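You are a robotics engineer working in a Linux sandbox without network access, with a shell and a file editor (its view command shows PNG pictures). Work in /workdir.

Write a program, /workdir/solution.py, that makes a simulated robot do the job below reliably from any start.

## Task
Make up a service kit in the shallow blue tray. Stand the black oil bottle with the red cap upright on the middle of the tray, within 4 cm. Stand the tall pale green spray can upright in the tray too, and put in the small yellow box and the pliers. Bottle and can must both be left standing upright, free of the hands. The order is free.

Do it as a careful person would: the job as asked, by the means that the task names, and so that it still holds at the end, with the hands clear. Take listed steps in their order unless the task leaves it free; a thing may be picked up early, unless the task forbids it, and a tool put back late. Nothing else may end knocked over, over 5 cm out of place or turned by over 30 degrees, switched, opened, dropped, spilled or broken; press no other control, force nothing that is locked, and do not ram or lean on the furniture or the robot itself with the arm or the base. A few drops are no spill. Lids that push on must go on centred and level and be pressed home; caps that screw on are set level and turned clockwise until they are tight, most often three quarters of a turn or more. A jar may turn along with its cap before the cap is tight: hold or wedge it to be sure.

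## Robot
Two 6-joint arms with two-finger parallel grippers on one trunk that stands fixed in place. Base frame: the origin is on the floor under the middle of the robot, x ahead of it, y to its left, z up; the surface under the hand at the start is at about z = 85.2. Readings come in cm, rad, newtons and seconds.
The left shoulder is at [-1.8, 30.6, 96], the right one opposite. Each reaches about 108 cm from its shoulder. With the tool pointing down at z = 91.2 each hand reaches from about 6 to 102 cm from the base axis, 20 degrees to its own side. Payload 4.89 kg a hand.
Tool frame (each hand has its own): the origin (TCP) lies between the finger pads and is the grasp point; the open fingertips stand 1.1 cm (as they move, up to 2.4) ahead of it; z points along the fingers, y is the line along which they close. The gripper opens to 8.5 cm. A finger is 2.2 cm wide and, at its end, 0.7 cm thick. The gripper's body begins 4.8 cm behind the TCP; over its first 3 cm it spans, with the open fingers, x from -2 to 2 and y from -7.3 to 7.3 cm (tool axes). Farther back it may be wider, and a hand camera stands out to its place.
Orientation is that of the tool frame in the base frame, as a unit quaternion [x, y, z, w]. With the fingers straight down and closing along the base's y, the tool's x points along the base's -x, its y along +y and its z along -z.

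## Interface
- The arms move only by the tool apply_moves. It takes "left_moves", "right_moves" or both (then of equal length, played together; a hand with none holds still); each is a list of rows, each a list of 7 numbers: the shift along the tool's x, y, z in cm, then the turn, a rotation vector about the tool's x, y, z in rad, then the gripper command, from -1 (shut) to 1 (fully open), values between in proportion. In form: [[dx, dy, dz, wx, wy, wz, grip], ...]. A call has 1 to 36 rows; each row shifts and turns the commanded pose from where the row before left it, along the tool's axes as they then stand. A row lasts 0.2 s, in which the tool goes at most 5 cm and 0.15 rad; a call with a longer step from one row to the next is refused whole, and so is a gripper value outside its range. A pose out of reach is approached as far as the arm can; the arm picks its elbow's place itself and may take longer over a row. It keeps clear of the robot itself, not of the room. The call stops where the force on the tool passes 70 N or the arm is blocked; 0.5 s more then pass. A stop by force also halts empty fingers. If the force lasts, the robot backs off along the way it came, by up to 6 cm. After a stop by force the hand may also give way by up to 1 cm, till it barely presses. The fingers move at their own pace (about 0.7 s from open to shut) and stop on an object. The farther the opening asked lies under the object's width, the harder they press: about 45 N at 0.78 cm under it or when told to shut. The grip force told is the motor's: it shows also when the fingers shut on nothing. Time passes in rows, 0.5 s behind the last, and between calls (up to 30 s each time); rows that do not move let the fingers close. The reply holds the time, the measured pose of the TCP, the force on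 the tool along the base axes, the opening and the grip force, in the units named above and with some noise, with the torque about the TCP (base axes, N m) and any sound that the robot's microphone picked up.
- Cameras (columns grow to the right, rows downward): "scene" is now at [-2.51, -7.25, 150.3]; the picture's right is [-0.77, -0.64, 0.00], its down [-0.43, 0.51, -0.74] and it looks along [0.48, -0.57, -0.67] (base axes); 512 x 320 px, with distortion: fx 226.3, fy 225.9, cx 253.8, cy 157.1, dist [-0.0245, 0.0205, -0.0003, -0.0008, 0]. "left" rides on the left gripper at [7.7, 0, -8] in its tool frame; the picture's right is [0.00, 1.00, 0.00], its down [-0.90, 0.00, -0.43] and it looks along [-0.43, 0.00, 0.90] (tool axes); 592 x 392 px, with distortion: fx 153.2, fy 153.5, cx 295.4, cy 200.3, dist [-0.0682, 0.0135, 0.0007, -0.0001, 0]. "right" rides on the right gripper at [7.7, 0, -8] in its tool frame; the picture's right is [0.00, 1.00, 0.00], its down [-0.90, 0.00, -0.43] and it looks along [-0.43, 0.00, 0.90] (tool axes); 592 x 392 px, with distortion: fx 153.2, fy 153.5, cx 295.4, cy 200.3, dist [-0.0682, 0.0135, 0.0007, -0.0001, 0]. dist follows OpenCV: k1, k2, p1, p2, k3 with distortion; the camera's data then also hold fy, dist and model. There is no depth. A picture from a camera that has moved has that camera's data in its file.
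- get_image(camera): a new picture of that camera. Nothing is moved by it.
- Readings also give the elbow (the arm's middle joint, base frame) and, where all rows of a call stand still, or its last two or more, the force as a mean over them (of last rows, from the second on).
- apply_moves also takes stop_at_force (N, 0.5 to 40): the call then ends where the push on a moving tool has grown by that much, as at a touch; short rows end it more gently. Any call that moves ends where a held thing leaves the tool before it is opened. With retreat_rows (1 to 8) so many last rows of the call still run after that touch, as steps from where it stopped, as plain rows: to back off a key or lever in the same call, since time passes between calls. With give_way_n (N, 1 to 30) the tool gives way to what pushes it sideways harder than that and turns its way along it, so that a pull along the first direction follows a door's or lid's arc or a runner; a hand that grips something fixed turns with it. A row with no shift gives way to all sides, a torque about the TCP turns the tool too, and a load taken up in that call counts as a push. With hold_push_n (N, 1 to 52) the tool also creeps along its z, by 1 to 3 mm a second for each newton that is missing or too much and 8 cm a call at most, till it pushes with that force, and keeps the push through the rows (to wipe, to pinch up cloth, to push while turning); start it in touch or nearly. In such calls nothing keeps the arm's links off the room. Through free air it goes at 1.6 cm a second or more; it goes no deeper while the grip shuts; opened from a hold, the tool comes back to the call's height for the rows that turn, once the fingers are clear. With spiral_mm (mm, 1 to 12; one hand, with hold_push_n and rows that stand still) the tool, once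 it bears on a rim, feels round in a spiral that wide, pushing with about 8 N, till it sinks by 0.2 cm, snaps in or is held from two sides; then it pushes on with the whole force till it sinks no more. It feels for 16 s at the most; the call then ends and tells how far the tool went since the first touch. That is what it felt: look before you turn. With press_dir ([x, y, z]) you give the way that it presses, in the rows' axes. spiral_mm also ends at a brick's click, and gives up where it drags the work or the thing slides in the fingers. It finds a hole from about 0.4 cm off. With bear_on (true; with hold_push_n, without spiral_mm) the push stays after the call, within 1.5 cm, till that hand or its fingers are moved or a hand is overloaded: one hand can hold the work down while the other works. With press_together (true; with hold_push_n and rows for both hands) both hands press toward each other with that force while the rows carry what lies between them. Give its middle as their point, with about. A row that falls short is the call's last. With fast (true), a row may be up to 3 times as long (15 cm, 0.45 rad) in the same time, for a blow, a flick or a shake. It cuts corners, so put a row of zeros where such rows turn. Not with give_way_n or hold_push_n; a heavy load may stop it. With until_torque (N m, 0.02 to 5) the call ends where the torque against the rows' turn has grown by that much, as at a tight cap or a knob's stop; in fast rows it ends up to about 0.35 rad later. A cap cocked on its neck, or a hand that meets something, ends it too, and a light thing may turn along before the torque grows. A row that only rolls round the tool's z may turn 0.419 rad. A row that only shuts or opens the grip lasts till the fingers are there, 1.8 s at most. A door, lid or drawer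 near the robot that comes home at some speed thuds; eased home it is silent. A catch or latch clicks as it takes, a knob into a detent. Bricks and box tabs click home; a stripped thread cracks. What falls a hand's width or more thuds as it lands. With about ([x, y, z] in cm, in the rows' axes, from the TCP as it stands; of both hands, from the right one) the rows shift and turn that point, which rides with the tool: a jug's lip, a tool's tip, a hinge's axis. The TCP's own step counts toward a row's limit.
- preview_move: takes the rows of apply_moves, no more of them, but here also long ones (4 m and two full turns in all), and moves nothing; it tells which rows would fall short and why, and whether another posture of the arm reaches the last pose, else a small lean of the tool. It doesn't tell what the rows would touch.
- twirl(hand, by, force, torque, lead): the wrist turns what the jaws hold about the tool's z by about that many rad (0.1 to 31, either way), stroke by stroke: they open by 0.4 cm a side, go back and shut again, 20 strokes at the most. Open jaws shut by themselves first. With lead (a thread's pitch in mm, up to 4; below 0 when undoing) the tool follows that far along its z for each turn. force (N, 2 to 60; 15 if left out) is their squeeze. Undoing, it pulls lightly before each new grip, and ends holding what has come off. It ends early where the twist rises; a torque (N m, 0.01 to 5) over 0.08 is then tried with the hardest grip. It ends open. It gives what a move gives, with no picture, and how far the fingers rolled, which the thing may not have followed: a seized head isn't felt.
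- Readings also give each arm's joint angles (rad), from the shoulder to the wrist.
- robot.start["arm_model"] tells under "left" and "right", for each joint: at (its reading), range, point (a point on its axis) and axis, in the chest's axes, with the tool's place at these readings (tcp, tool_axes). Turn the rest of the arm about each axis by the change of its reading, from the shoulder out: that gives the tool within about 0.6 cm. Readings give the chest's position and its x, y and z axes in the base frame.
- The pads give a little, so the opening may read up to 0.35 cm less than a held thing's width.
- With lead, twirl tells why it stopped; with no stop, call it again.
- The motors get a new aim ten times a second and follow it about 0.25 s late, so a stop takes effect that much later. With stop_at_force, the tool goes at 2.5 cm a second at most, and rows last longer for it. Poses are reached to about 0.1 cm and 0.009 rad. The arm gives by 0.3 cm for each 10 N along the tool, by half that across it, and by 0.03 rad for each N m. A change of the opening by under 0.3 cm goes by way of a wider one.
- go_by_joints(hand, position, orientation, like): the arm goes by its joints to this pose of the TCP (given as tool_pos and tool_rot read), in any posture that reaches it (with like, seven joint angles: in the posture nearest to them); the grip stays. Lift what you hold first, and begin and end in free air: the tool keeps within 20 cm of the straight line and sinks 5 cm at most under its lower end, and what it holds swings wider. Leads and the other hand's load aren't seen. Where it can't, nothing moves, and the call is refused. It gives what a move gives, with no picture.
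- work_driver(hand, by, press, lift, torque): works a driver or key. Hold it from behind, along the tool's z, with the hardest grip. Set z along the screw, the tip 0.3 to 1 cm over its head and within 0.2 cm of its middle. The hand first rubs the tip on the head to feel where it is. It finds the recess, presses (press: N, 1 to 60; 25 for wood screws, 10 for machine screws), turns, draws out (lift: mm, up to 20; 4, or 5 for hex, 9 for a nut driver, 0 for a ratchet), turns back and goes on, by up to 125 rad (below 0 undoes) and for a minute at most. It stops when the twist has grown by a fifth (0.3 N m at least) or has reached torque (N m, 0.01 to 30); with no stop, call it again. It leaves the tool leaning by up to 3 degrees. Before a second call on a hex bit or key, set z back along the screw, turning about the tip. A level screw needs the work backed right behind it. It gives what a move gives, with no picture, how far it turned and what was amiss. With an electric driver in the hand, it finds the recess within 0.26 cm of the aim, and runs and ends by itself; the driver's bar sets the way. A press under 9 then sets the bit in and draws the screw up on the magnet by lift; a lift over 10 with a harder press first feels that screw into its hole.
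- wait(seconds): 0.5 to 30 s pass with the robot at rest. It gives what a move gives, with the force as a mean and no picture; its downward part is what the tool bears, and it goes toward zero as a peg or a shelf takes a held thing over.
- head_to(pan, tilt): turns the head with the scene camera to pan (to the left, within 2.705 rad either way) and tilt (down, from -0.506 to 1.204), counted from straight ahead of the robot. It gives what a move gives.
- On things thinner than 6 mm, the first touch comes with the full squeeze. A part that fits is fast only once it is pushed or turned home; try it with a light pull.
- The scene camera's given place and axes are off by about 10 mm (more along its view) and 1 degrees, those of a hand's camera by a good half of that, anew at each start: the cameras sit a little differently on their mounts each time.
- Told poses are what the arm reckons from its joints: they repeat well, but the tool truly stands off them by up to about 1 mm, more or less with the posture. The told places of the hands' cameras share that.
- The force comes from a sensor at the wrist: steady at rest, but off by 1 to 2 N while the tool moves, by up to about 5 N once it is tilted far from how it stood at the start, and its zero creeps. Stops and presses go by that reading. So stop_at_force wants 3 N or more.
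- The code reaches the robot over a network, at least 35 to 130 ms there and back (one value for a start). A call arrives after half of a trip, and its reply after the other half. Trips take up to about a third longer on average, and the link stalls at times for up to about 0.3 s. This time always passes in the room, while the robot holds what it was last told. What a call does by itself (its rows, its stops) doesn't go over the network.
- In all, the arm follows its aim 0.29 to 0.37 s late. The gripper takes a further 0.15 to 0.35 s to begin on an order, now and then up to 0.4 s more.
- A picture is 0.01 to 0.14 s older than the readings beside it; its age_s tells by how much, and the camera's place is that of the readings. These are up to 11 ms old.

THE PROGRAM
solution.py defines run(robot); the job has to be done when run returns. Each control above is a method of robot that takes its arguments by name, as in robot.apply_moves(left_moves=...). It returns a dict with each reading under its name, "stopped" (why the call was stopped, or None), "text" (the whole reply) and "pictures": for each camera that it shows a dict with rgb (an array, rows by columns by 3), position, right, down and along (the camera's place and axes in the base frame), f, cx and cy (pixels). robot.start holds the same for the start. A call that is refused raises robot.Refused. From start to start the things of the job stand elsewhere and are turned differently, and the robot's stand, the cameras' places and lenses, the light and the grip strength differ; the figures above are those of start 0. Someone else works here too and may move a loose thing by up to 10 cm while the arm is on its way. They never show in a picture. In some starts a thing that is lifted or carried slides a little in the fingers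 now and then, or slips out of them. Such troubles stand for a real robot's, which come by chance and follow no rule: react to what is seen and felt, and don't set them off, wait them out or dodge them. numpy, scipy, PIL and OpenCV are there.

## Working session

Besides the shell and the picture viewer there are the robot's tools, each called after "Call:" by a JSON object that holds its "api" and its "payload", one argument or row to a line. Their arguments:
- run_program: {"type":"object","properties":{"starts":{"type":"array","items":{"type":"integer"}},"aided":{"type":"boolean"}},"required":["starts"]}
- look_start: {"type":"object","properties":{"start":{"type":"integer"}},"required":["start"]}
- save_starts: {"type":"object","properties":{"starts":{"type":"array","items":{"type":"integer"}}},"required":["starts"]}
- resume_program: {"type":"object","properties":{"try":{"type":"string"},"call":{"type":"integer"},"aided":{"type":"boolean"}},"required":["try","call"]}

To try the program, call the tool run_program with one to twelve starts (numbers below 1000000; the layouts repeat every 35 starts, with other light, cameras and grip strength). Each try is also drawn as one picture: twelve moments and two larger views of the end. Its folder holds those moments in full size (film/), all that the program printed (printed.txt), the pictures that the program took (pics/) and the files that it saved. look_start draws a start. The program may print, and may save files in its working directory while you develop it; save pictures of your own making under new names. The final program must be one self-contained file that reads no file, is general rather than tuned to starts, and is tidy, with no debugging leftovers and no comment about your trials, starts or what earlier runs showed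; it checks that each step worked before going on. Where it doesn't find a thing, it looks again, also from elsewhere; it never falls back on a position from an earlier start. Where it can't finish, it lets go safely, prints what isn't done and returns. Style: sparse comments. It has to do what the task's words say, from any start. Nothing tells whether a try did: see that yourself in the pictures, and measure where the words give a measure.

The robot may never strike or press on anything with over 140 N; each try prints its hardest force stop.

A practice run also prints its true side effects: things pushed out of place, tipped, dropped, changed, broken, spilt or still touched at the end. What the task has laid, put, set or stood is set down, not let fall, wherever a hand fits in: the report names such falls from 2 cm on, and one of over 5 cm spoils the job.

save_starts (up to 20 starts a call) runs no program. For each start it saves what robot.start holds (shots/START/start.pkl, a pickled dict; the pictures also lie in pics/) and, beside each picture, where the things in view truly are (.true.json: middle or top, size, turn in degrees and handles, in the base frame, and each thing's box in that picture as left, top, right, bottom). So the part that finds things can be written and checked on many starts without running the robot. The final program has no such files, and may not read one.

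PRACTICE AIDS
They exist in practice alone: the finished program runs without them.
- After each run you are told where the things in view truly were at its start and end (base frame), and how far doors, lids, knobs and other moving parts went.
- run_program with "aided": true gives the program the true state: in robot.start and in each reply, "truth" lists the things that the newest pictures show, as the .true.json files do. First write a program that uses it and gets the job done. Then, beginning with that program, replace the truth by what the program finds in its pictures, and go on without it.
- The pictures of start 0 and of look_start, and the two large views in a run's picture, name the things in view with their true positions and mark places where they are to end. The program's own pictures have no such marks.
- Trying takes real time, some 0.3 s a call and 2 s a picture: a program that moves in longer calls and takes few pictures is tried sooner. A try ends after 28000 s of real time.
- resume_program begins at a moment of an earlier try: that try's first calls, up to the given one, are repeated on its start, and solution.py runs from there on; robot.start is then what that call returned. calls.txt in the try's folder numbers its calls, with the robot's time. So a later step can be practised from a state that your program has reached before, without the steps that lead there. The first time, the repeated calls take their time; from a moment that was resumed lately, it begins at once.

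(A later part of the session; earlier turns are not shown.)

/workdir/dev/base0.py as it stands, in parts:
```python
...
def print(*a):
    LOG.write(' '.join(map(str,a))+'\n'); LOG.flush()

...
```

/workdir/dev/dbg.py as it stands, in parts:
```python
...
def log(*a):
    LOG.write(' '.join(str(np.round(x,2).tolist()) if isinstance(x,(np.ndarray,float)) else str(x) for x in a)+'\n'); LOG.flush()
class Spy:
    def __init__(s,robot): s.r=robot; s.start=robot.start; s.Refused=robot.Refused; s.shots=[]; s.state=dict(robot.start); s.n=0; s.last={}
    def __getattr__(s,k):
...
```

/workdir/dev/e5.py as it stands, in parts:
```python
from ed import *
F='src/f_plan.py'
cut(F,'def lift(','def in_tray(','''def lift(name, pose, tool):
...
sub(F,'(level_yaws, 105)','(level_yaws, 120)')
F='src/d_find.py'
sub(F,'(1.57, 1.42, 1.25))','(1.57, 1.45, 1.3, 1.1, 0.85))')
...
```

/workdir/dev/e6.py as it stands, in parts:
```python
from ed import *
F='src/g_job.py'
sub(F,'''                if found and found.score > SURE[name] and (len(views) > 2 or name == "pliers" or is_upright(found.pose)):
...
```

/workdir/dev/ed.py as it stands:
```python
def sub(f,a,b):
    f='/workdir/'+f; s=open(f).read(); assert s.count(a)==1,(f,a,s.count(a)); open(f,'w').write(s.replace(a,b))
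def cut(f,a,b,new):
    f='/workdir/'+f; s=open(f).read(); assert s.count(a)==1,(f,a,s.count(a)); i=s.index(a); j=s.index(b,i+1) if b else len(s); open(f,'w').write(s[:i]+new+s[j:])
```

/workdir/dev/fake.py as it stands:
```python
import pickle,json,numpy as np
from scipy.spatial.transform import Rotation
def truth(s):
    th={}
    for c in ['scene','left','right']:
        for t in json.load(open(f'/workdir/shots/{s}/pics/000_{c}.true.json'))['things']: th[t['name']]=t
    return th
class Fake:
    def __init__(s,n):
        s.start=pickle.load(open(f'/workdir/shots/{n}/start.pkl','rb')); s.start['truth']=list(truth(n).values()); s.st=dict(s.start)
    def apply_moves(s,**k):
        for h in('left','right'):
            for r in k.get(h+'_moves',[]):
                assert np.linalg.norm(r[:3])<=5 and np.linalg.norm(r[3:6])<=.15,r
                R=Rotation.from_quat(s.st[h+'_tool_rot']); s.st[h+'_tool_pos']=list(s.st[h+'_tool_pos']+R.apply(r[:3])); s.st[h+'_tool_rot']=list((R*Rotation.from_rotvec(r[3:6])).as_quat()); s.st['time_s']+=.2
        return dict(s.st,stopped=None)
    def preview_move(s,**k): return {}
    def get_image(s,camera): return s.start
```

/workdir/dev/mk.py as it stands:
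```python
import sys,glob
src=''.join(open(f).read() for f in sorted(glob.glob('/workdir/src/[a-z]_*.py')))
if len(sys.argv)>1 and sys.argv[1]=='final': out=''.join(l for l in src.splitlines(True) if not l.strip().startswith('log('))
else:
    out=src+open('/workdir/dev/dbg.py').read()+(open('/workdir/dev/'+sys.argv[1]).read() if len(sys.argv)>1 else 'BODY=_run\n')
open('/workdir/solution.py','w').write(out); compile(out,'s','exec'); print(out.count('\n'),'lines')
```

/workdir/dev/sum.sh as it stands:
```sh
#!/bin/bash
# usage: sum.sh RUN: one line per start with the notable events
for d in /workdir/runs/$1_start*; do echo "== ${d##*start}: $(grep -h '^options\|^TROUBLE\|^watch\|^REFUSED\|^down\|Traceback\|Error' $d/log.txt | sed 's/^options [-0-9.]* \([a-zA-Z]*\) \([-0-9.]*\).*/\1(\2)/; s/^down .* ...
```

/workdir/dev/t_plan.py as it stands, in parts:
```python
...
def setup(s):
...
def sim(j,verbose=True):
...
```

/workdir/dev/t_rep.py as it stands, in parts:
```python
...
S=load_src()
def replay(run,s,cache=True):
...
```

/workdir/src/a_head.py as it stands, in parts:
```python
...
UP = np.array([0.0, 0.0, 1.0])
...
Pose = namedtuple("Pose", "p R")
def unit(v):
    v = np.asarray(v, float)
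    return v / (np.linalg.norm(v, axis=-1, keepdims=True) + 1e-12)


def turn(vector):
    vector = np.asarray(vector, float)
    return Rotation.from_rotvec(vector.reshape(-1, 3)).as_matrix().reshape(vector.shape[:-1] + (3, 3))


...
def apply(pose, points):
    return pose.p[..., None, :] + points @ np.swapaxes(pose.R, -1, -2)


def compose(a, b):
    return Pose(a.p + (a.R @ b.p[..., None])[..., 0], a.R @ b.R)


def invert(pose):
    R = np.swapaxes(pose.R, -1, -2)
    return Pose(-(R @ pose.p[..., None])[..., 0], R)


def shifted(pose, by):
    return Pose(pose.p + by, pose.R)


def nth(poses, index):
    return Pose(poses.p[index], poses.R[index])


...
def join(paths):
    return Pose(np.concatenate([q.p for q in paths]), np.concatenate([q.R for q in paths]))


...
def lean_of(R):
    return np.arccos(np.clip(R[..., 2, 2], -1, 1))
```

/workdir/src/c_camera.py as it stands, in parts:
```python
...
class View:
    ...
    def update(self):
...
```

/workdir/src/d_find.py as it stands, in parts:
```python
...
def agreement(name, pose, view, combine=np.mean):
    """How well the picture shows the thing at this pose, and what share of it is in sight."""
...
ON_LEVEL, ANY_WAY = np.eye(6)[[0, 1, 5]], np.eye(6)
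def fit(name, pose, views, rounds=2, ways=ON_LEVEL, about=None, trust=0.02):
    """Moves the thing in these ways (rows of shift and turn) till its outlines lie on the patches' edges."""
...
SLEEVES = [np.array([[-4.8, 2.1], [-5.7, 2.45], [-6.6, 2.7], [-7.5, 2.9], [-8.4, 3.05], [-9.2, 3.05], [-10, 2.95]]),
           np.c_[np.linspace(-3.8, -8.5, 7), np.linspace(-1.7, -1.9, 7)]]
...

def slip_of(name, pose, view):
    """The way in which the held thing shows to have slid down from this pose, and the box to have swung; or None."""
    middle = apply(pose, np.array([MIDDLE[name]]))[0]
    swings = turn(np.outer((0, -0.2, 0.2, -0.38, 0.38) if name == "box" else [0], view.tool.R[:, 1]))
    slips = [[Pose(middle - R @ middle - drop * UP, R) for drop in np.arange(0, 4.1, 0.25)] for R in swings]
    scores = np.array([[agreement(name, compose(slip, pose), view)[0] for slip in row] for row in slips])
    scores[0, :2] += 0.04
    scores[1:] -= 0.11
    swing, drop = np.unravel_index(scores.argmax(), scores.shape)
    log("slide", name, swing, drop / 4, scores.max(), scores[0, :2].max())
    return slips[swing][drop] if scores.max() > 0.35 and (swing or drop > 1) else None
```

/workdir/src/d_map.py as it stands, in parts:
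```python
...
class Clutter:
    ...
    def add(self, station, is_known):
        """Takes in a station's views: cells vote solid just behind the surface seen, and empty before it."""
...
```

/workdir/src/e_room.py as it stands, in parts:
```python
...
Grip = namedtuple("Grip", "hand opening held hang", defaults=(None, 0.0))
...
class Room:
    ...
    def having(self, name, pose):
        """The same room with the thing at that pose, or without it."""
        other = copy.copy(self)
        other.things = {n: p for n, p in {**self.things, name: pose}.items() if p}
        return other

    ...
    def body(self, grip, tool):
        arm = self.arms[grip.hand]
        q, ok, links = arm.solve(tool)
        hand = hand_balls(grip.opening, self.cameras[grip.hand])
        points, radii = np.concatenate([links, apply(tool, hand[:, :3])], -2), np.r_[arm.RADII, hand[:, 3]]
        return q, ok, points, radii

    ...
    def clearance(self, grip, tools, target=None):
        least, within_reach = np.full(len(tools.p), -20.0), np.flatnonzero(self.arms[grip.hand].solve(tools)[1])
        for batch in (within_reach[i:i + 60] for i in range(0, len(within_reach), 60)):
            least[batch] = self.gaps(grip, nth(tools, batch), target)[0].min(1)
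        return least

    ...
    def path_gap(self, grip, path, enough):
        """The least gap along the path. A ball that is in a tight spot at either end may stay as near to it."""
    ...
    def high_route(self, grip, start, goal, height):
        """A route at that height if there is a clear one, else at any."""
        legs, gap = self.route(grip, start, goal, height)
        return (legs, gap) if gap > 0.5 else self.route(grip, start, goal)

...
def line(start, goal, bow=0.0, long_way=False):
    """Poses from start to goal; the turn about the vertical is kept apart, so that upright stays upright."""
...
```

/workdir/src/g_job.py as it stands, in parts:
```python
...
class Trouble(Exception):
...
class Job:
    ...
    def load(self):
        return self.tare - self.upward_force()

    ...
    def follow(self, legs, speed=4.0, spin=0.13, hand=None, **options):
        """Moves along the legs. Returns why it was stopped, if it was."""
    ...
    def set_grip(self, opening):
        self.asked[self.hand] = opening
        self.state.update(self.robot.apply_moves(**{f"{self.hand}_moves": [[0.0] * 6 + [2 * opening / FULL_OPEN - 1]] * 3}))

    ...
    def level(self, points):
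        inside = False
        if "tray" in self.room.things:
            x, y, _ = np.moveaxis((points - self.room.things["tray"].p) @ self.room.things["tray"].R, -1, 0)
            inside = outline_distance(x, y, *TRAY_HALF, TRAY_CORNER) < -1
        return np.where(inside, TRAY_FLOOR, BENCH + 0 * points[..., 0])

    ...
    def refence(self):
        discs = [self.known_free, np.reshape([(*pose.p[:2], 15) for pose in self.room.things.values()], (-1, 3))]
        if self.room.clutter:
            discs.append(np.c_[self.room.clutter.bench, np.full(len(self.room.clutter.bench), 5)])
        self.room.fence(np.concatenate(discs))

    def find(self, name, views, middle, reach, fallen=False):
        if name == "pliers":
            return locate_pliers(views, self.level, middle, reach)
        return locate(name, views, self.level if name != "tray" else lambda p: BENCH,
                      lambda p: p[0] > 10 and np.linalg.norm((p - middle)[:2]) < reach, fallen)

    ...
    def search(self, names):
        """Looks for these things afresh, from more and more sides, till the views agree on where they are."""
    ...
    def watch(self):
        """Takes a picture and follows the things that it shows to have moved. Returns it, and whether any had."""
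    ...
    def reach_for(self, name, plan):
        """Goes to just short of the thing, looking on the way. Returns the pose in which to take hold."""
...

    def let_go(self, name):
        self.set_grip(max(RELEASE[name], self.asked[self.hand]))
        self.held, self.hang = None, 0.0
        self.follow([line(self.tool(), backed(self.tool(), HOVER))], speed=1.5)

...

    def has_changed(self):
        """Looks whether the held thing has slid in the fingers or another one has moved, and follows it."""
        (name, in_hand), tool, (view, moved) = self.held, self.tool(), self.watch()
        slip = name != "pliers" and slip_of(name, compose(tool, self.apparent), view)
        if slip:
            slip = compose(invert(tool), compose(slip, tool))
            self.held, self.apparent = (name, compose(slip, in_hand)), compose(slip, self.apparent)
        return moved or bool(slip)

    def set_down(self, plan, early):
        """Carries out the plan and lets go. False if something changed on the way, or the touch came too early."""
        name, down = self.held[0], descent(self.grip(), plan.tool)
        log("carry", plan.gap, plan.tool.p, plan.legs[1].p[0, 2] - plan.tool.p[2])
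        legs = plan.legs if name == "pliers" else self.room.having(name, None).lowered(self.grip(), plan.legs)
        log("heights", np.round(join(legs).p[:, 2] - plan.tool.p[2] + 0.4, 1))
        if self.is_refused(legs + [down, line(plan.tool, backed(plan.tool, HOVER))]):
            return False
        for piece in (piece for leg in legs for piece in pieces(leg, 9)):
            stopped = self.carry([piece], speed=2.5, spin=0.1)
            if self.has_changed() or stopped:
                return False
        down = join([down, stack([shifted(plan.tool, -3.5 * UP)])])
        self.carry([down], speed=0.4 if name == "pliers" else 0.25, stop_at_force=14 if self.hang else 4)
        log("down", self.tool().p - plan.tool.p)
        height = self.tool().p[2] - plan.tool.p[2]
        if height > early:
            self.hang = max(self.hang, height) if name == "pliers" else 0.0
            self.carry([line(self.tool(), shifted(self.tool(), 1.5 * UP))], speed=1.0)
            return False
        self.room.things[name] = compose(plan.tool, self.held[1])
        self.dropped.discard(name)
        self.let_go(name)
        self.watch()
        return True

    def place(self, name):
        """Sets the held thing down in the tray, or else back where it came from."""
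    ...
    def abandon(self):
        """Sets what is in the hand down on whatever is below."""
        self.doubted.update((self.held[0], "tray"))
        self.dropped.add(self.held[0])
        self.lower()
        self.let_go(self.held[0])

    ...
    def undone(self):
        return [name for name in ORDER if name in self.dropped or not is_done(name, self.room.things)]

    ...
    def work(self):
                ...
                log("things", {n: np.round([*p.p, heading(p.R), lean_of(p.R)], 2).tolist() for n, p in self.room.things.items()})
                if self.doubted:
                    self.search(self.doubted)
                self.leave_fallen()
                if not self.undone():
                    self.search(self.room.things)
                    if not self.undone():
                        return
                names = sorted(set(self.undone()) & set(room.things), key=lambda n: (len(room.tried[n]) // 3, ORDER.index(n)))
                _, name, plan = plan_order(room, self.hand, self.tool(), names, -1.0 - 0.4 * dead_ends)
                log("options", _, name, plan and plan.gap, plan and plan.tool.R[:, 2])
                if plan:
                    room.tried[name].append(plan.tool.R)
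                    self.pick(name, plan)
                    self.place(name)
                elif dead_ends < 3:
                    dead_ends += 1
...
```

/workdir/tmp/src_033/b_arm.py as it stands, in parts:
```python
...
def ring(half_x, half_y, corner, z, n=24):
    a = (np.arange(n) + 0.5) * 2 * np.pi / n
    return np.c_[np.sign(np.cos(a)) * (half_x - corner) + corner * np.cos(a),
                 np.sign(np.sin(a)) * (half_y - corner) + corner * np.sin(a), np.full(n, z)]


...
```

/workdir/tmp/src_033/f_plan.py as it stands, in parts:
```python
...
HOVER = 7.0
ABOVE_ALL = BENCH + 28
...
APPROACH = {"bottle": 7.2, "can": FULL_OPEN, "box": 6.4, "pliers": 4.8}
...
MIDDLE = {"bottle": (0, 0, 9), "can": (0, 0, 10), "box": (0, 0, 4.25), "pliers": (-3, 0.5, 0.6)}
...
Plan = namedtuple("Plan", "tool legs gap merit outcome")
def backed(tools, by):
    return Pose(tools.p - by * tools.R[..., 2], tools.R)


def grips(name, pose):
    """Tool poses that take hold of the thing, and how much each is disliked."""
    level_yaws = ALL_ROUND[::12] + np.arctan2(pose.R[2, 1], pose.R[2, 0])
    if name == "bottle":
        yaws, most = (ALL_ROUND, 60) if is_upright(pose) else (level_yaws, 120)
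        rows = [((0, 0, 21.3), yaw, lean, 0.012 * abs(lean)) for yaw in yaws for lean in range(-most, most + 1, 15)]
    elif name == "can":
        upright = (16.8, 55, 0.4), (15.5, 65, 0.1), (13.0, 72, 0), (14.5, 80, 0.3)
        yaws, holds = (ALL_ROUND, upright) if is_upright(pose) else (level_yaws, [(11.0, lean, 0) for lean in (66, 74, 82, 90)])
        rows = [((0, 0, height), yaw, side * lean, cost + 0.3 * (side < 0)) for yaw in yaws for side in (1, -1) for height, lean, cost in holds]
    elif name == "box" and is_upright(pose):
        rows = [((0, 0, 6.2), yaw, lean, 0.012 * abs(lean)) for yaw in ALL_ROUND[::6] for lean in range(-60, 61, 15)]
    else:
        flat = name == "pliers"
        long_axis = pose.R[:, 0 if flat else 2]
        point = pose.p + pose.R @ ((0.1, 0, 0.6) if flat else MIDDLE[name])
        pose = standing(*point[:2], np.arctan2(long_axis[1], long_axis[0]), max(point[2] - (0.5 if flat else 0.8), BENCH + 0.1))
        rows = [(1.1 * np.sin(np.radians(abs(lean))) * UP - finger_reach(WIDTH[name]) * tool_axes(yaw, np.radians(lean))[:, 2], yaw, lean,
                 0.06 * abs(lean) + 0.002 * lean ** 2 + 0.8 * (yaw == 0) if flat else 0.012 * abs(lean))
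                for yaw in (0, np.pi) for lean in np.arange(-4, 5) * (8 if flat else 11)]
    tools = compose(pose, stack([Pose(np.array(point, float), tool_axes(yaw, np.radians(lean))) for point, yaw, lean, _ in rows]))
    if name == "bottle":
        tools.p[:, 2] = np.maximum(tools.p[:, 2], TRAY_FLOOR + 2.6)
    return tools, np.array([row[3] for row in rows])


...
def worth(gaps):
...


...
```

```bash
cd /workdir/dev; cat > /tmp/p2.py <<'E'
import sys; sys.path.insert(0,'/workdir/dev')
from ed import *
cut('src/d_find.py','def slip_of(name, pose, view):',None,'''def slip_of(name, pose, view):
    """The way in which the held thing shows to have slid down and tipped from this pose, or None."""
    pivot = view.tool.p if name == "can" else apply(pose, np.array([MIDDLE[name]]))[0]
    axes = np.array([view.tool.R[:, 1], np.cross(UP, view.tool.R[:, 1])])

    def rated(tips, step):
        slips = [Pose(pivot - R @ pivot - drop * UP, R) for R in turn(np.array(tips) @ axes) for drop in np.arange(0, 4.1, step)]
        return slips, np.reshape([agreement(name, compose(slip, pose), view)[0] for slip in slips], (len(tips), -1))

    slips, scores = rated([(swing, 0) for swing in ((0, -0.2, 0.2, -0.38, 0.38) if name == "box" else [0])], 0.25)
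    scores[0, :2] += 0.04
    scores[1:] -= 0.11
    if name == "can" and scores.max() < 0.25:
        slips, scores = rated(list(itertools.product(np.linspace(-0.6, 0.6, 9), np.linspace(-0.4, 0.4, 9))), 1.0)
    slip = slips[scores.argmax()]
    log("slide", name, scores.argmax() // scores.shape[1], scores.argmax() % scores.shape[1] * 4 / (scores.shape[1] - 1), scores.max(), scores[0, :2].max(), Rotation.from_matrix(slip.R).as_rotvec())
    return slip if scores.max() > 0.35 and (lean_of(slip.R) > 0.05 or slip.p[2] < -0.3) else None
''')
sub('src/f_plan.py','upright = (16.8, 55, 0.4), (15.5, 65, 0.1), (13.0, 72, 0), (14.5, 80, 0.3)','upright = (16.8, 55, 1.5), (15.5, 65, 0.8), (13.0, 72, 0), (13.5, 80, 0.2)')
open('/workdir/src/f_plan.py','a').write('''

def head_room(room, hand, pliers):
    """The room that the best grip on the pliers' head has, once the other things are out of the way."""
    room = copy.copy(room)
    room.things = {"tray": room.things["tray"]}
    return room.clearance(Grip(hand, APPROACH["pliers"]), grips("pliers", pliers)[0]).max()


def plan_pull(room, hand, start):
    """A grip on one of the pliers' handles. Its outcome: the pull along the bench that frees their head."""
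    pose, empty, rest = room.things["pliers"], Grip(hand, APPROACH["pliers"]), room.having("pliers", None)
    handles = [grips("pliers", shifted(pose, pose.R[:, :2] @ sleeve[3])) for sleeve in SLEEVES]
    tools, costs = join([tools for tools, _ in handles]), np.concatenate([costs for _, costs in handles])
    gaps = np.min([rest.clearance(empty, backed(tools, by)) for by in (0, HOVER)], 0)
    pulls = np.concatenate([ring(far, far, far, 0, 12) for far in (3, 6, 9)])
    gains = np.minimum([head_room(room, hand, shifted(pose, pull)) for pull in pulls], 1.5) - 0.05 * np.linalg.norm(pulls, axis=1)
    for i in np.argsort(costs - worth(gaps))[:4]:
        tool = nth(tools, i)
        grip = Grip(hand, 1.2, ("pliers", compose(invert(tool), pose)))
        merits = gains + [3 * min(rest.path_gap(grip, line(tool, shifted(tool, pull)), 0.5), 0.5) - 1.5 for pull in pulls]
        legs, gap = room.high_route(empty, start, backed(tool, HOVER), ABOVE_ALL)
        if min(gaps[i], gap) > -0.5 and merits.max() > -0.5:
            return Plan(tool, legs, min(gaps[i], gap), merits.max(), pulls[merits.argmax()])
    return None
''')
sub('src/g_job.py','''    def let_go(self, name):''','''    def free_pliers(self):
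        """Where the fingers have no room beside the pliers' head, draws them clear by a handle."""
        room = self.room
        blocked = len(room.tried["pliers"]) < 6 and head_room(room, self.hand, room.things["pliers"]) < -0.6
        plan = blocked and plan_pull(room, self.hand, self.tool())
        log("pull", head_room(room, self.hand, room.things["pliers"]), plan and (plan.gap, plan.merit, plan.outcome))
        if plan:
            room.tried["pliers"].append(plan.tool.R)
            tool = self.reach_for("pliers", plan)
            if not self.follow([line(self.tool(), tool)], speed=1.0, stop_at_force=6):
                self.set_grip(0.0)
                self.follow([line(self.tool(), shifted(self.tool(), plan.outcome + 0.3 * UP))], speed=0.5, stop_at_force=10)
                room.things["pliers"] = shifted(room.things["pliers"], plan.outcome)
            self.doubted.add("pliers")
            self.let_go("pliers")
            self.search(self.doubted)

    def let_go(self, name):''')
sub('src/g_job.py','''                names = sorted(set(self.undone())''','''                if "pliers" in self.undone() and "pliers" in room.things:
                    self.free_pliers()
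                names = sorted(set(self.undone())''')
E
python /tmp/p2.py; cat > e7.py <<'E'
from t_rep import *
j,V=replay('033',206)
f=j.find('pliers',[V(183),V(186)],np.array([68,-60,85.2]),20)
room=j.room; print(S.head_room(room,'right',room.things['pliers'])); room.things['pliers']=f.pose
print(S.head_room(room,'right',f.pose)); t=time.time()
p=S.plan_pull(room,'right',V(79).tool); print(p and (p.tool.p,p.tool.R[:,2],p.gap,p.merit,p.outcome),time.time()-t)
j,V=replay('033',203)
pose=j.room.things['can']
pose=S.fit('can',pose,[V(186)],rounds=3,ways=S.ON_LEVEL[:2],trust=1.0)
seen=S.fit('can',pose,[V(192,6.4)],ways=S.ANY_WAY[:3],trust=0.3); v=V(192,6.4); app=S.compose(S.invert(v.tool),seen)
S.log=print
for n in (192,196,198):
    t=time.time(); v=V(n,6.4); print(S.slip_of('can',S.compose(v.tool,app),v) is not None,time.time()-t)
E
python e7.py; cat x_drop.py; cat t_plan.py | head -40
```

```text
3.9304690170288086
-2.59254695892334
(array([ 66.72156381, -63.31536507,  87.81581812]), array([ 0.06277914, -0.12420923, -0.99026807]), np.float64(0.7433974031228278), np.float64(1.2), array([5.79555496, 1.55291427, 0.        ])) 0.24092316627502441
slide can 0 0.0 1.010069982504374 1.010069982504374 [0. 0. 0.]
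False 0.1243445873260498
slide can 0 0.0 1.009882529367658 1.009882529367658 [0. 0. 0.]
False 0.12992310523986816
slide can 69 0.0 0.8778672032193159 0.0 [-0.45375917 -0.1908149  -0.01267179]
True 1.697190761566162
TARGETS=('can',); ONLY=False
_carry=Job.carry
def _c(self,legs,**o):
    name,ih=self.held
    if name in self.todo and len(legs[0].p)>2 and o.get('speed')==2.5:
        tray=self.room.things['tray']; P=compose(legs[0],ih); mid=P.p+P.R@MIDDLE[name]; x,y,_=((mid-tray.p)@tray.R).T; d=outline_distance(x,y,*TRAY_HALF,TRAY_CORNER)-self.off
        k=np.flatnonzero((d[:-1]>0)&(d[1:]<=0))
        if len(k):
            k=k[0]; t=d[k]/(d[k]-d[k+1]); end=Pose(legs[0].p[k]*(1-t)+t*legs[0].p[k+1],legs[0].R[k]); self.todo.remove(name)
            self.follow([join([nth(legs[0],slice(k+1)),stack([end])])],**o); log('INJECT',name,self.off)
            self.set_grip(8.5); self.robot.wait(seconds=1.5)
            f=self.follow; self.follow=lambda *a,**k: (setattr(self,'follow',f),'left the tool')[1]
            self.asked[self.hand]=0; self.state[self.hand+'_opening']=0
    return _carry(self,legs,**o)
Job.carry=_c
def BODY(robot):
    global ORDER
    rng=np.random.default_rng(int(robot.start['pictures']['right']['rgb'].sum())%9973)
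    Job.todo=[TARGETS[rng.integers(len(TARGETS))]]; Job.off=rng.uniform(-1.9,-1.3)
    if ONLY: ORDER=tuple(Job.todo)
    _run(robot)
from t_find import *
import fake,copy
CL=pickle.load(open('/workdir/tmp/clutter.pkl','rb'))
def setup(s):
    r=fake.Fake(s); T=fake.truth(s); P=true_poses(T)
    if s==15: P['pliers']=pliers_pose(dict(centre=[90,38,0],yaw=-90))
    if s in (15,24): c=CL[s]
    else:
        c=copy.copy(CL[34]); sh=np.array([0,T['sliding vice jaw']['centre'][1]+24.3,0]); c.origin=c.origin+sh; c.bench=c.bench+sh[:2]
    j=S.Job(r); j.take_stock=lambda v:None; j.room.things=P; j.prepare(); j.room.clutter=c
    j.room.fence(np.concatenate([j.known_free,[(*p.p[:2],15) for p in P.values()],np.c_[c.bench,np.full(len(c.bench),5)]]))
    return j
def desc(t): return 'lean %3.0f dir %4.0f'%(np.degrees(np.arctan2(t.R[2,0],-t.R[2,2])),np.degrees(np.arctan2(-t.R[0,1],t.R[1,1]))+180 )
def sim(j,verbose=True):
    room=j.room; start=j.tool(); out=[]; todo=list(S.ORDER); worst=9
    while todo:
        t=time.time(); lack,n,p=S.plan_order(room,j.hand,start,todo,-1.0)
        if not p: out.append('NO PLAN %s'%todo); worst=-9; break
        todo.remove(n); g=S.Grip(j.hand,S.WIDTH[n],(n,S.compose(S.invert(p.tool),room.things[n])))
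        c=S.plan_carry(room,g,S.shifted(p.tool,S.UP)); room.things[n]=S.compose(c.tool,g.held[1]); start=S.backed(c.tool,S.HOVER)
        loc=room.things['tray'].R.T@(S.apply(room.things[n],np.array([S.MIDDLE[n]]))[0]-room.things['tray'].p); worst=min(worst,p.gap)
        out.append('%s z%.0f g%.1f l%.0f h%.0f (%.0f,%.0f) %.0fs'%(n[:3],p.tool.p[2]-85.2,p.gap,np.degrees(np.arctan2(p.tool.R[2,0],-p.tool.R[2,2])),c.legs[1].p[0,2]-c.tool.p[2],loc[0],loc[1],time.time()-t))
    return worst,' | '.join(out)
if __name__=='__main__':
    for s in map(int,sys.argv[1:]): print(s,sim(setup(s))[1],flush=True)
```

```bash
cd /workdir/dev; head -12 t_find.py; python mk.py; cat > e10.py <<'E'
from t_plan import *
for s in map(int,sys.argv[1:]):
    j=setup(s); hr=S.head_room(j.room,j.hand,j.room.things['pliers']); w,t=sim(j); print(s,'hr%.1f'%hr,'w%.1f'%w,' | '.join(x if x.startswith(('can','NO')) else x[:3] for x in t.split(' | ')),flush=True)
E
export OMP_NUM_THREADS=1 OPENBLAS_NUM_THREADS=1; (timeout 560 python e10.py $(seq 0 2 34) > /tmp/a.txt 2>&1 &) ; timeout 560 python e10.py $(seq 1 2 33) > /tmp/b.txt 2>&1; sleep 15; sort -n /tmp/a.txt /tmp/b.txt
```

```text
from lib import *
fix=pickle.load(open('/workdir/tmp/fix.pkl','rb'))
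N={'tray':'blue parts tray','bottle':'motor oil bottle','can':'parts cleaner can','box':'yellow spark plug box'}
PER={'tray':180,'bottle':180,'can':1e-3,'box':90,'pliers':360}
def pliers_pose(t,off=126):
    p=S.standing(*t['centre'][:2],np.radians(t['yaw'])); return S.compose(p,S.Pose(np.array([-.8,3.3,0]),S.turn_z(np.radians(off))))
def true_poses(T):
    P={n:S.standing(*T[k]['centre'][:2],np.radians(T[k]['yaw'])) for n,k in N.items() if k in T}
    if 'blue pliers' in T: P['pliers']=pliers_pose(T['blue pliers'])
    return P
def err(n,r,P):
    if r is None: return '%s NONE'%n
1800 lines
0 hr3.8 w0.8 pli | box | can z13 g1.1 l72 h5 (-12,-5) 2s | bot
1 hr3.8 w0.9 pli | box | can z17 g0.9 l55 h10 (-14,2) 3s | bot
2 hr3.9 w1.0 pli | box | can z16 g1.0 l65 h10 (-14,0) 3s | bot
3 hr3.7 w1.0 pli | box | can z17 g1.7 l55 h10 (-12,2) 5s | bot
4 hr4.1 w1.0 pli | box | can z13 g1.1 l72 h5 (-12,-5) 2s | bot
5 hr4.1 w0.5 pli | box | can z13 g0.5 l-72 h5 (10,5) 4s | bot
6 hr3.2 w0.8 box | bot | pli | can z13 g0.8 l72 h5 (-12,-5) 3s
7 hr3.6 w1.0 box | can z13 g1.6 l72 h10 (-12,2) 17s | pli | bot
8 hr3.7 w1.0 pli | box | can z13 g1.1 l72 h5 (-12,-5) 3s | bot
9 hr4.1 w0.9 pli | box | can z17 g1.0 l55 h5 (12,-5) 4s | bot
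10 hr4.0 w1.1 pli | box | can z13 g1.7 l72 h10 (-12,5) 3s | bot
11 hr3.6 w1.0 pli | box | can z13 g1.1 l72 h5 (-12,-5) 2s | bot
12 hr3.2 w0.5 pli | box | can z13 g1.1 l72 h5 (-12,-5) 2s | bot
13 hr3.8 w0.3 pli | box | can z17 g1.1 l55 h5 (-12,-5) 2s | bot
14 hr4.1 w0.8 pli | box | can z13 g1.1 l72 h5 (-12,-5) 3s | bot
15 hr4.1 w0.1 can z17 g1.8 l-55 h8 (12,5) 78s | pli | bot | box
16 hr4.1 w0.6 pli | box | can z13 g0.6 l72 h5 (12,-5) 4s | bot
17 hr3.4 w0.6 pli | box | can z13 g0.6 l72 h5 (12,5) 3s | bot
18 hr1.1 w0.3 pli | box | can z13 g1.1 l72 h5 (-12,-5) 2s | bot
19 hr4.1 w1.0 pli | box | can z13 g1.1 l72 h5 (12,5) 2s | bot
20 hr3.9 w0.9 pli | box | can z13 g1.1 l72 h5 (-12,5) 4s | bot
21 hr3.4 w0.9 box | pli | can z17 g0.9 l55 h10 (-14,3) 4s | bot
22 hr3.7 w1.0 pli | box | can z17 g1.7 l55 h10 (-12,2) 4s | bot
23 hr3.8 w1.0 pli | box | can z13 g1.1 l72 h5 (-12,-5) 2s | bot
24 hr4.0 w1.0 pli | box | can z17 g1.1 l55 h5 (-12,-5) 1s | bot
25 hr3.7 w1.0 pli | box | can z13 g1.1 l72 h5 (-12,-5) 3s | bot
26 hr3.8 w1.0 pli | box | can z13 g1.1 l72 h5 (-12,-5) 2s | bot
27 hr3.7 w0.9 pli | box | can z17 g1.1 l55 h5 (-12,-5) 2s | bot
28 hr4.1 w0.9 box | pli | can z16 g1.1 l-65 h5 (-12,-5) 2s | bot
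29 hr4.1 w1.1 pli | box | can z16 g1.1 l-65 h5 (-12,-5) 2s | bot
30 hr4.1 w0.6 box | pli | can z13 g0.9 l72 h5 (12,5) 3s | bot
31 hr3.0 w1.0 pli | box | can z13 g1.1 l72 h5 (-12,-5) 4s | bot
32 hr1.8 w0.5 box | can z13 g1.1 l72 h5 (-12,-5) 5s | pli | bot
33 hr4.1 w1.0 box | pli | can z16 g1.1 l-65 h5 (12,5) 3s | bot
34 hr3.1 w0.4 can z13 g0.7 l72 h5 (-12,-5) 21s | pli | bot | box
```

```bash
cd /workdir/dev; cat > x_resume.py <<'E'
import types,json
from PIL import Image
class _U(pickle.Unpickler):
    def find_class(s,m,n): return globals()[n] if m=='S' else super().find_class(m,n)
def _restore(robot,run,s):
    st=pickle.load(open(f'/workdir/shots/{s}/start.pkl','rb')); now=robot.start; robot.start=st; j=Job(robot); j.hand='right'
    j.state.update({k:v for k,v in now.items() if k!='pictures'}); robot.state.update(j.state)
    j.room.things,j.room.clutter,j.cameras['right']=_U(open(f'/workdir/tmp/rep_{run}_{s}.pkl','rb')).load(); j.refence(); j.room.resting['left']=j.body('left')
    j.prepare=j.survey=lambda:None
    def V(n,o=8.5):
        f=f'/workdir/runs/{run}_start{s}/pics/{n:03d}_right'; d=json.load(open(f+'.json')); d['rgb']=np.array(Image.open(f+'.png').convert('RGB')); return View(j.cameras['right'],d,o)
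    return j,V
def BODY(robot):
    if robot.start['time_s']<200:
        j,V=_restore(robot,'033',206); j.doubted={'pliers','tray'}; j.dropped={'pliers'}
    else:
        j,V=_restore(robot,'033',203); th=j.room.things
        th['box']=j.find('box',[V(204),V(208)],th['tray'].p,25).pose; th['pliers']=j.find('pliers',[V(204),V(208)],th['tray'].p,20).pose
        pose=fit('can',th['can'],[V(186)],rounds=3,ways=ON_LEVEL[:2],trust=1.0); tool=V(190).tool
        j.held='can',compose(invert(tool),pose); v=V(192,6.4); j.apparent=compose(invert(v.tool),fit('can',shifted(pose,UP),[v],ways=ANY_WAY[:3],trust=0.3))
        j.asked['right']=0; j.tare=0
        try: j.place('can')
        except Trouble as t: log('TROUBLE',t)
    try: j.work()
    except Trouble as t: print('Stopped',t)
    print(j.undone())
E
python mk.py x_resume.py
```

```text
1825 lines
```

Call:
{"api": "resume_program", "payload": {
  "try": "033_start206",
  "call": 57,
  "aided": true
}}

```text
start 206: the program ran to its end; ended at 340 s after 151 calls; force stops 0; side effects: none; picture: runs/035_start206/film.png
truly, at the start (base frame, cm): motor oil bottle middle [51.8, -33.0, 96.3], turned -91.0 degrees; blue tray top [32.3, -71.6, 85.6], turned 104.0 degrees; parts cleaner can middle [60.0, -71.1, 95.7], turned 138.0 degrees; yellow spark plug box middle [30.9, -29.4, 89.4], turned 33.0 degrees; blue parts tray middle [32.3, -71.6, 87.1], turned 104.0 degrees; blue pliers middle [73.2, -61.6, 85.7], turned 14.0 degrees; lid middle [51.8, -33.0, 106.7], turned -91.0 degrees; oily rag middle [59.1, -56.2, 89.5], turned 130.0 degrees; sliding vice jaw middle [63.0, -29.3, 96.0], slid to 0.8 (shut 0.0, open 8.0); vice handle middle [61.6, -20.0, 86.3], turned to 576.0 degrees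 (shut 0.0, open 5760.0); pliers handle middle [74.3, -59.5, 85.7], turned to -0.0 degrees (shut 0.0, open 32.0)
truly, at the end (base frame, cm): motor oil bottle middle [32.4, -71.5, 96.7], turned -152.0 degrees; blue tray top [32.3, -71.6, 85.6], turned 104.0 degrees; parts cleaner can middle [40.2, -81.9, 96.1], turned 97.0 degrees; yellow spark plug box middle [30.3, -84.3, 89.8], turned -17.0 degrees; blue parts tray middle [32.3, -71.6, 87.1], turned 104.0 degrees; blue pliers middle [29.2, -62.1, 86.1], turned 125.0 degrees; spray button middle [40.2, -81.9, 108.0], slid to -0.0 (shut 0.0, open 0.3); lid middle [32.4, -71.5, 107.1], turned -152.0 degrees
truly, parts that move: sliding vice jaw slides from 0 (shut) to 80 (open) mm: 8 at the start, 8 to 8 on the way, 8 at the end; vice handle turns from 0 (shut) to 5760 (open) degrees: 576 at the start, 576 to 576 on the way, 576 at the end; pliers handle turns from 0 (shut) to 32 (open) degrees: -0 at the start, -0 to 0.7 on the way, -0 at the end; spray button slides from 0 (shut) to 3 (open) mm: -0 at the start, -0 to -0 on the way, -0 at the end
[]
```

Call:
{"api": "resume_program", "payload": {
  "try": "033_start203",
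  "call": 168,
  "aided": true
}}

```text
start 203: the program ran to its end; ended at 309 s after 1 calls; force stops 0; side effects: cleaner can is still touched; cleaner button is still touched; picture: runs/036_start203/film.png
truly, at the start (base frame, cm): motor oil bottle middle [44.7, -37.3, 96.3], turned 53.0 degrees; blue tray top [33.1, -70.3, 85.6], turned 79.0 degrees; parts cleaner can middle [69.6, -82.5, 95.7], turned 26.0 degrees; yellow spark plug box middle [22.0, -33.2, 89.4], turned 54.0 degrees; blue parts tray middle [33.1, -70.3, 87.1], turned 79.0 degrees; blue pliers middle [74.0, -63.6, 85.7], turned -8.0 degrees; lid middle [44.7, -37.3, 106.7], turned 53.0 degrees; sliding vice jaw middle [63.0, -29.3, 96.0], slid to 0.8 (shut 0.0, open 8.0); vice handle middle [61.6, -20.0, 86.3], turned to 576.0 degrees (shut 0.0, open 5760.0)
truly, at the end (base frame, cm): motor oil bottle middle [44.7, -37.3, 96.3], turned 53.0 degrees; blue tray top [33.1, -70.3, 85.6], turned 79.0 degrees; parts cleaner can middle [57.2, -81.3, 96.2], turned 10.0 degrees; yellow spark plug box middle [30.6, -83.6, 89.8], turned 78.0 degrees; blue parts tray middle [33.1, -70.3, 87.1], turned 79.0 degrees; spray button middle [53.3, -80.6, 107.4], slid to -0.0 (shut 0.0, open 0.3); oily rag middle [59.1, -56.2, 89.5], turned 130.0 degrees; pliers handle middle [34.4, -61.4, 86.1], turned to -0.0 degrees (shut 0.0, open 32.0)
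truly, parts that move: sliding vice jaw slides from 0 (shut) to 80 (open) mm: 8 at the start, 8 to 8 on the way, 8 at the end; vice handle turns from 0 (shut) to 5760 (open) degrees: 576 at the start, 576 to 576 on the way, 576 at the end; spray button slides from 0 (shut) to 3 (open) mm: -0 at the start, -0 to -0 on the way, -0 at the end; pliers handle turns from 0 (shut) to 32 (open) degrees: -0 at the start, -0 to -0 on the way, -0 at the end
                                       ~~~~~~~~~~^^
  File "solution.py", line 1499, in watch
    view, things, moved = self.look(), self.room.things, False
                          ~~~~~~~~~^^
  File "solution.py", line 1351, in look
    picture = self.robot.get_image(camera=name)["pictures"][name]
              ~~~~~~~~~~~~~~~~~~~~^^^^^^^^^^^^^
  File "solution.py", line 1779, in call
    v=(np.array(t['centre'])-T.p); o=s.inhand.setdefault(t['name'],T.R.T@v); dv=v-T.R@o
                                     ^^^^^^^^^^^^^^^^^^^
AttributeError: 'function' object has no attribute 'setdefault'
```

```bash
cd /workdir/dev; cat > /tmp/p3.py <<'E'
import sys; sys.path.insert(0,'/workdir/dev')
from ed import *
old=open('/workdir/tmp/src_033/d_find.py').read(); old=old[old.index('def slip_of'):]
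cut('src/d_find.py','def slip_of(name, pose, view):',None,old+'''

def trailing_foot(pose, view, way, floor):
    """How far the held can's foot trails, if it shows to have slid down from this pose and been dragged along the way."""
    options, inward = [], unit(view.tool.R[:, 2] * [1, 1, 0])
    for lean, shift in itertools.product(np.arange(0, 0.6, 0.04), np.arange(-3, 1.1, 0.4)):
        R, held_at = turn(lean * unit(np.cross(UP, way))), view.tool.p + shift * inward
        down = -R[:, 2] * (held_at[2] - floor - 3.2 * np.sin(lean)) / R[2, 2]
        options.append((agreement("can", Pose(held_at + down, R), view)[0] - 0.04 * abs(shift), *down[:2], 0.0))
    log("trail", np.array(max(options)), agreement("can", pose, view)[0])
    return np.array(max(options)[1:]) if max(options)[0] > agreement("can", pose, view)[0] + 0.3 else None
''')
cut('src/g_job.py','    def has_changed(self):','    def set_down','''    def has_changed(self, way=UP):
        """Looks whether the held thing has slid in the fingers or another one has moved, and follows it."""
        (name, in_hand), tool, (view, moved) = self.held, self.tool(), self.watch()
        apparent = name != "pliers" and compose(tool, self.apparent)
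        slip = apparent and slip_of(name, apparent, view)
        if slip:
            slip = compose(invert(tool), compose(slip, tool))
            self.held, self.apparent = (name, compose(slip, in_hand)), compose(slip, self.apparent)
        elif name == "can" and np.linalg.norm(way[:2]) > 2 and agreement(name, apparent, view)[0] < 0.3:
            foot = trailing_foot(apparent, view, way, self.level(tool.p))
            if foot is not None:
                self.follow([line(tool, shifted(tool, foot))], speed=0.4)
                self.abandon()
                raise Trouble("the can slid down in the fingers")
        return moved or bool(slip)

''')
sub('src/g_job.py','if self.has_changed() or stopped:','if self.has_changed(piece.p[-1] - piece.p[0]) or stopped:')
sub('dev/dbg.py','s.n=0; s.last={}','s.n=0; s.last={}; s.inhand={}')
sub('dev/x_resume.py',"try: j.place('can')","try: j.room.things['can']=compose(j.tool(),j.held[1]); j.has_changed(j.tool().p-V(196).tool.p); j.place('can')")
E
python /tmp/p3.py; python mk.py x_resume.py
```

```text
1837 lines
```

Call:
{"api": "resume_program", "payload": {
  "try": "033_start203",
  "call": 168,
  "aided": true
}}

```text
start 203: the program ran to its end; ended at 374 s after 61 calls; force stops 0; side effects: none; picture: runs/037_start203/film.png
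truly, at the start (base frame, cm): motor oil bottle middle [44.7, -37.3, 96.3], turned 53.0 degrees; blue tray top [33.1, -70.3, 85.6], turned 79.0 degrees; parts cleaner can middle [69.6, -82.5, 95.7], turned 26.0 degrees; yellow spark plug box middle [22.0, -33.2, 89.4], turned 54.0 degrees; blue parts tray middle [33.1, -70.3, 87.1], turned 79.0 degrees; blue pliers middle [74.0, -63.6, 85.7], turned -8.0 degrees; lid middle [44.7, -37.3, 106.7], turned 53.0 degrees; sliding vice jaw middle [63.0, -29.3, 96.0], slid to 0.8 (shut 0.0, open 8.0); vice handle middle [61.6, -20.0, 86.3], turned to 576.0 degrees (shut 0.0, open 5760.0)
truly, at the end (base frame, cm): motor oil bottle middle [33.2, -70.4, 96.7], turned 3.0 degrees; blue tray top [33.1, -70.3, 85.6], turned 79.0 degrees; parts cleaner can middle [35.9, -81.5, 96.1], turned 4.0 degrees; yellow spark plug box middle [30.6, -83.6, 89.8], turned 78.0 degrees; blue parts tray middle [33.1, -70.3, 87.1], turned 79.0 degrees; blue pliers middle [35.0, -59.1, 86.1], turned -152.0 degrees; lid middle [33.2, -70.4, 107.1], turned 3.0 degrees; spray button middle [35.9, -81.5, 108.0], slid to -0.0 (shut 0.0, open 0.3); oily rag middle [59.1, -56.2, 89.5], turned 130.0 degrees
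truly, parts that move: sliding vice jaw slides from 0 (shut) to 80 (open) mm: 8 at the start, 8 to 8 on the way, 8 at the end; vice handle turns from 0 (shut) to 5760 (open) degrees: 576 at the start, 576 to 576 on the way, 576 at the end; spray button slides from 0 (shut) to 3 (open) mm: -0 at the start, -0 to -0 on the way, -0 at the end; pliers handle turns from 0 (shut) to 32 (open) degrees: -0 at the start, -0 to -0 on the way, -0 at the end
[]
```

```bash
cd /workdir; head -40 runs/037_start203/log.txt | cut -c1-230; dev/sum.sh 037; dev/sum.sh 035; grep -A12 '^pull' runs/035_start206/log.txt | cut -c1-200 | head -40
```

```text
backers box 2 [0.72, 0.78]
#1 pic 0 right bottle [44.7, -37.3, 96.3] 53.0; tray [33.1, -70.3, 85.6] 79.0; box [30.6, -83.6, 89.8] 78.0; tray [33.1, -70.3, 87.1] 79.0; pliers [35.0, -59.1, 86.1] -152.0; rag [59.1, -56.2, 89.5] 130.0
slide can 0 0.0 0.98 0.98
#2 pic 1 right 
slide can 0 0.0 0.99 0.99
carry 0.35 [35.9, -81.68, 101.12] 4.8
heights [3.2, 2.2, 2.2, 2.2, 3.2, 4.7, 5.2, 5.2, 5.2, 5.2, 5.2, 5.2, 5.2, 5.2, 4.1, 2.9]
#4 t=309.9 apply r 1  p [54.52, -83.12, 103.0] o 6.45 F [1.7, 5.2, -1.9] q1 -0.63  
#5 pic 2 right 
slide can 0 0.0 0.98 0.98
#6 t=312.3 apply r 7  p [45.2, -82.3, 105.94] o 6.39 F [2.2, 5.3, -1.6] q1 -0.72  
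#7 pic 3 right 
slide can 0 0.25 0.94 0.94
#8 t=314.5 apply r 6  p [35.92, -81.67, 105.91] o 6.39 F [2.3, 4.8, -1.7] q1 -0.84  
#9 pic 4 right 
slide can 0 0.25 0.96 0.96
#10 t=315.8 apply r 1  p [35.87, -81.6, 103.65] o 6.39 F [1.9, 5.4, -1.5] q1 -0.84  
#11 pic 5 right 
slide can 0 0.25 0.94 0.94
#12 t=318.3 apply r 27 {'stop_at_force': 4} p [35.87, -81.73, 102.44] o 6.39 F [2.2, 5.6, -0.5] q1 -0.84 stopped in row 8 (right hand): the force on the tool changed by as much as was asked; the commanded pose now lies on the row'
down [-0.03, -0.05, 1.32]
#13 t=319.9 apply r 4  p [35.87, -81.72, 103.96] o 6.39 F [1.9, 5.4, -2.0] q1 -0.84  
#14 pic 6 right SLID button [-0.0, 0.0, -0.3] tilt None
slide can 0 0.25 0.95 0.95
carry 0.35 [35.9, -81.68, 101.12] 2.84
heights [3.2, 3.2, 3.2, 2.9, 2.9, 2.9]
#16 pic 7 right SLID can [0.0, 0.0, -0.3] tilt 0; SLID button [-0.0, 0.0, -0.3] tilt None
slide can 0 0.25 0.94 0.94
#17 t=321.9 apply r 1  p [35.95, -81.7, 103.66] o 6.39 F [2.2, 5.4, -1.8] q1 -0.84  
#18 pic 8 right SLID can [0.0, 0.0, -0.3] tilt 0; SLID button [0.0, 0.1, -0.3] tilt None
slide can 0 0.25 0.93 0.93
#19 pic 9 right SLID button [0.0, 0.1, -0.3] tilt None
slide can 0 0.25 0.93 0.93
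#20 t=324.6 apply r 27 {'stop_at_force': 4} p [35.92, -81.71, 102.48] o 6.39 F [1.9, 5.1, -0.7] q1 -0.84 stopped in row 8 (right hand): the force on the tool changed by as much as was asked; the commanded pose now lies on the row'
down [0.02, -0.03, 1.36]
#21 t=326.1 apply r 4  p [35.92, -81.69, 103.93] o 6.39 F [2.2, 4.9, -1.8] q1 -0.84  
#22 pic 10 right 
slide can 0 0.25 0.94 0.94
carry 0.35 [35.9, -81.68, 101.12] 2.81
heights [3.2, 3.2, 3.2, 2.9, 2.9, 2.9]
== 203: d1.32 d1.36 d1.36 bottle(1.1) d0.01 
== 206: pliers(0.78) w:bottle:0.47>0.53 d0.08 box(1.1) d0.44 can(1.1) d-0.02 bottle(0.93) d0.01 
pull -2.24 (np.float64(0.5560953888924315), np.float64(1.2), array([5.79555496, 1.55291427, 0.        ]))
#8 t=136.2 apply r 27  p [66.68, -62.66, 113.2] o 4.79 F [0.3, -0.5, -0.3] q1 -0.51  
#9 pic 2 right cover [98.7, -77.6, 89.0] 128.0
#10 t=138.3 apply r 6  p [66.61, -62.6, 104.05] o 4.79 F [0.3, -0.8, 0.7] q1 -0.51  
#11 pic 3 right flap [89.8, -34.9, 90.9] 90.0
#12 t=140.3 apply r 6  p [66.53, -62.7, 94.71] o 4.79 F [0.4, -0.7, -0.1] q1 -0.51  
#13 pic 4 right handle [61.6, -20.0, 86.3] 
refit pliers 1.71 [0.31, -0.02, 0.0] -0.01
#14 t=141.6 apply r 1  p [66.95, -62.65, 94.74] o 4.79 F [-0.1, -0.1, 0.0] q1 -0.51  
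#15 t=145.3 apply r 9 {'stop_at_force': 6} p [67.24, -63.52, 87.81] o 4.79 F [0.4, -0.2, -0.1] q1 -0.51  
#16 t=147.2 apply r 3  p [67.23, -63.51, 87.8] o 1.15 F [0.24, -0.43, -0.44] q1 -0.51  
#17 t=150.9 apply r 15 {'stop_at_force': 10} p [73.06, -61.9, 88.1] o 1.15 F [0.3, -1.4, -2.2] q1 -0.45  
#18 t=152.6 apply r 3  p [73.05, -61.91, 88.12] o 3.75 F [0.07, -1.14, -0.48] q1 -0.45  
```

Call:
{"api": "resume_program", "payload": {
  "try": "033_start203",
  "call": 169,
  "aided": true
}}

```text
start 203: the program ran to its end; ended at 374 s after 61 calls; force stops 0; side effects: none; picture: runs/038_start203/film.png
truly, at the start (base frame, cm): motor oil bottle middle [44.7, -37.3, 96.3], turned 53.0 degrees; blue tray top [33.1, -70.3, 85.6], turned 79.0 degrees; parts cleaner can middle [69.6, -82.5, 95.7], turned 26.0 degrees; yellow spark plug box middle [22.0, -33.2, 89.4], turned 54.0 degrees; blue parts tray middle [33.1, -70.3, 87.1], turned 79.0 degrees; blue pliers middle [74.0, -63.6, 85.7], turned -8.0 degrees; lid middle [44.7, -37.3, 106.7], turned 53.0 degrees; sliding vice jaw middle [63.0, -29.3, 96.0], slid to 0.8 (shut 0.0, open 8.0); vice handle middle [61.6, -20.0, 86.3], turned to 576.0 degrees (shut 0.0, open 5760.0)
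truly, at the end (base frame, cm): motor oil bottle middle [33.3, -70.4, 96.7], turned 3.0 degrees; blue tray top [33.1, -70.3, 85.6], turned 79.0 degrees; parts cleaner can middle [36.0, -81.5, 96.1], turned 4.0 degrees; yellow spark plug box middle [30.6, -83.6, 89.8], turned 78.0 degrees; blue parts tray middle [33.1, -70.3, 87.1], turned 79.0 degrees; blue pliers middle [35.0, -59.1, 86.1], turned -152.0 degrees; lid middle [33.3, -70.4, 107.1], turned 3.0 degrees; spray button middle [36.0, -81.5, 108.0], slid to -0.0 (shut 0.0, open 0.3); oily rag middle [59.1, -56.2, 89.5], turned 130.0 degrees
truly, parts that move: sliding vice jaw slides from 0 (shut) to 80 (open) mm: 8 at the start, 8 to 8 on the way, 8 at the end; vice handle turns from 0 (shut) to 5760 (open) degrees: 576 at the start, 576 to 576 on the way, 576 at the end; spray button slides from 0 (shut) to 3 (open) mm: -0 at the start, -0 to -0 on the way, -0 at the end; pliers handle turns from 0 (shut) to 32 (open) degrees: -0 at the start, -0 to -0 on the way, -0 at the end
[]
```

```bash
cd /workdir; head -30 runs/038_start203/log.txt | cut -c1-230; dev/sum.sh 038
```

```text
backers box 2 [0.72, 0.78]
#1 pic 0 right bottle [44.7, -37.3, 96.3] 53.0; tray [33.1, -70.3, 85.6] 79.0; box [30.6, -83.6, 89.8] 78.0; tray [33.1, -70.3, 87.1] 79.0; pliers [35.0, -59.1, 86.1] -152.0; rag [59.1, -56.2, 89.5] 130.0
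slide can 0 0.0 0.98 0.98
#2 pic 1 right 
slide can 0 0.0 0.98 0.98
carry 0.35 [35.9, -81.68, 101.12] 4.8
heights [3.2, 2.2, 2.2, 2.2, 3.2, 4.7, 5.2, 5.2, 5.2, 5.2, 5.2, 5.2, 5.2, 5.2, 4.1, 2.9]
#4 t=310.3 apply r 1  p [54.51, -83.09, 102.93] o 6.45 F [2.0, 5.3, -1.4] q1 -0.63  
#5 pic 2 right 
slide can 0 0.0 0.98 0.98
#6 t=312.7 apply r 7  p [45.19, -82.35, 105.93] o 6.45 F [2.0, 5.1, -1.2] q1 -0.72  
#7 pic 3 right 
slide can 0 0.0 0.98 0.98
#8 t=314.9 apply r 6  p [35.9, -81.64, 105.95] o 6.45 F [2.6, 4.6, -1.6] q1 -0.84  
#9 pic 4 right 
slide can 0 0.0 0.94 0.94
#10 t=316.1 apply r 1  p [35.93, -81.66, 103.61] o 6.45 F [2.0, 5.1, -1.3] q1 -0.84  
#11 pic 5 right 
slide can 0 0.0 0.95 0.95
#12 t=318.9 apply r 27 {'stop_at_force': 4} p [35.87, -81.69, 102.24] o 6.45 F [2.1, 5.5, -0.5] q1 -0.85 stopped in row 9 (right hand): the force on the tool changed by as much as was asked; the commanded pose now lies on the row'
down [-0.03, -0.01, 1.12]
#13 t=320.4 apply r 4  p [35.89, -81.71, 103.76] o 6.39 F [2.5, 4.7, -1.9] q1 -0.85  
#14 pic 6 right 
slide can 0 0.25 0.94 0.94
carry 0.35 [35.9, -81.68, 101.12] 2.64
heights [3.0, 3.0, 3.0, 2.9, 2.9, 2.9]
#16 pic 7 right 
slide can 0 0.25 0.94 0.94
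#17 t=322.2 apply r 1  p [35.86, -81.65, 103.64] o 6.39 F [1.8, 4.8, -1.5] q1 -0.85  
#18 pic 8 right 
== 203: d1.12 d1.38 d1.35 w:box:0.5>0.54 bottle(1.1) d0.05 
```

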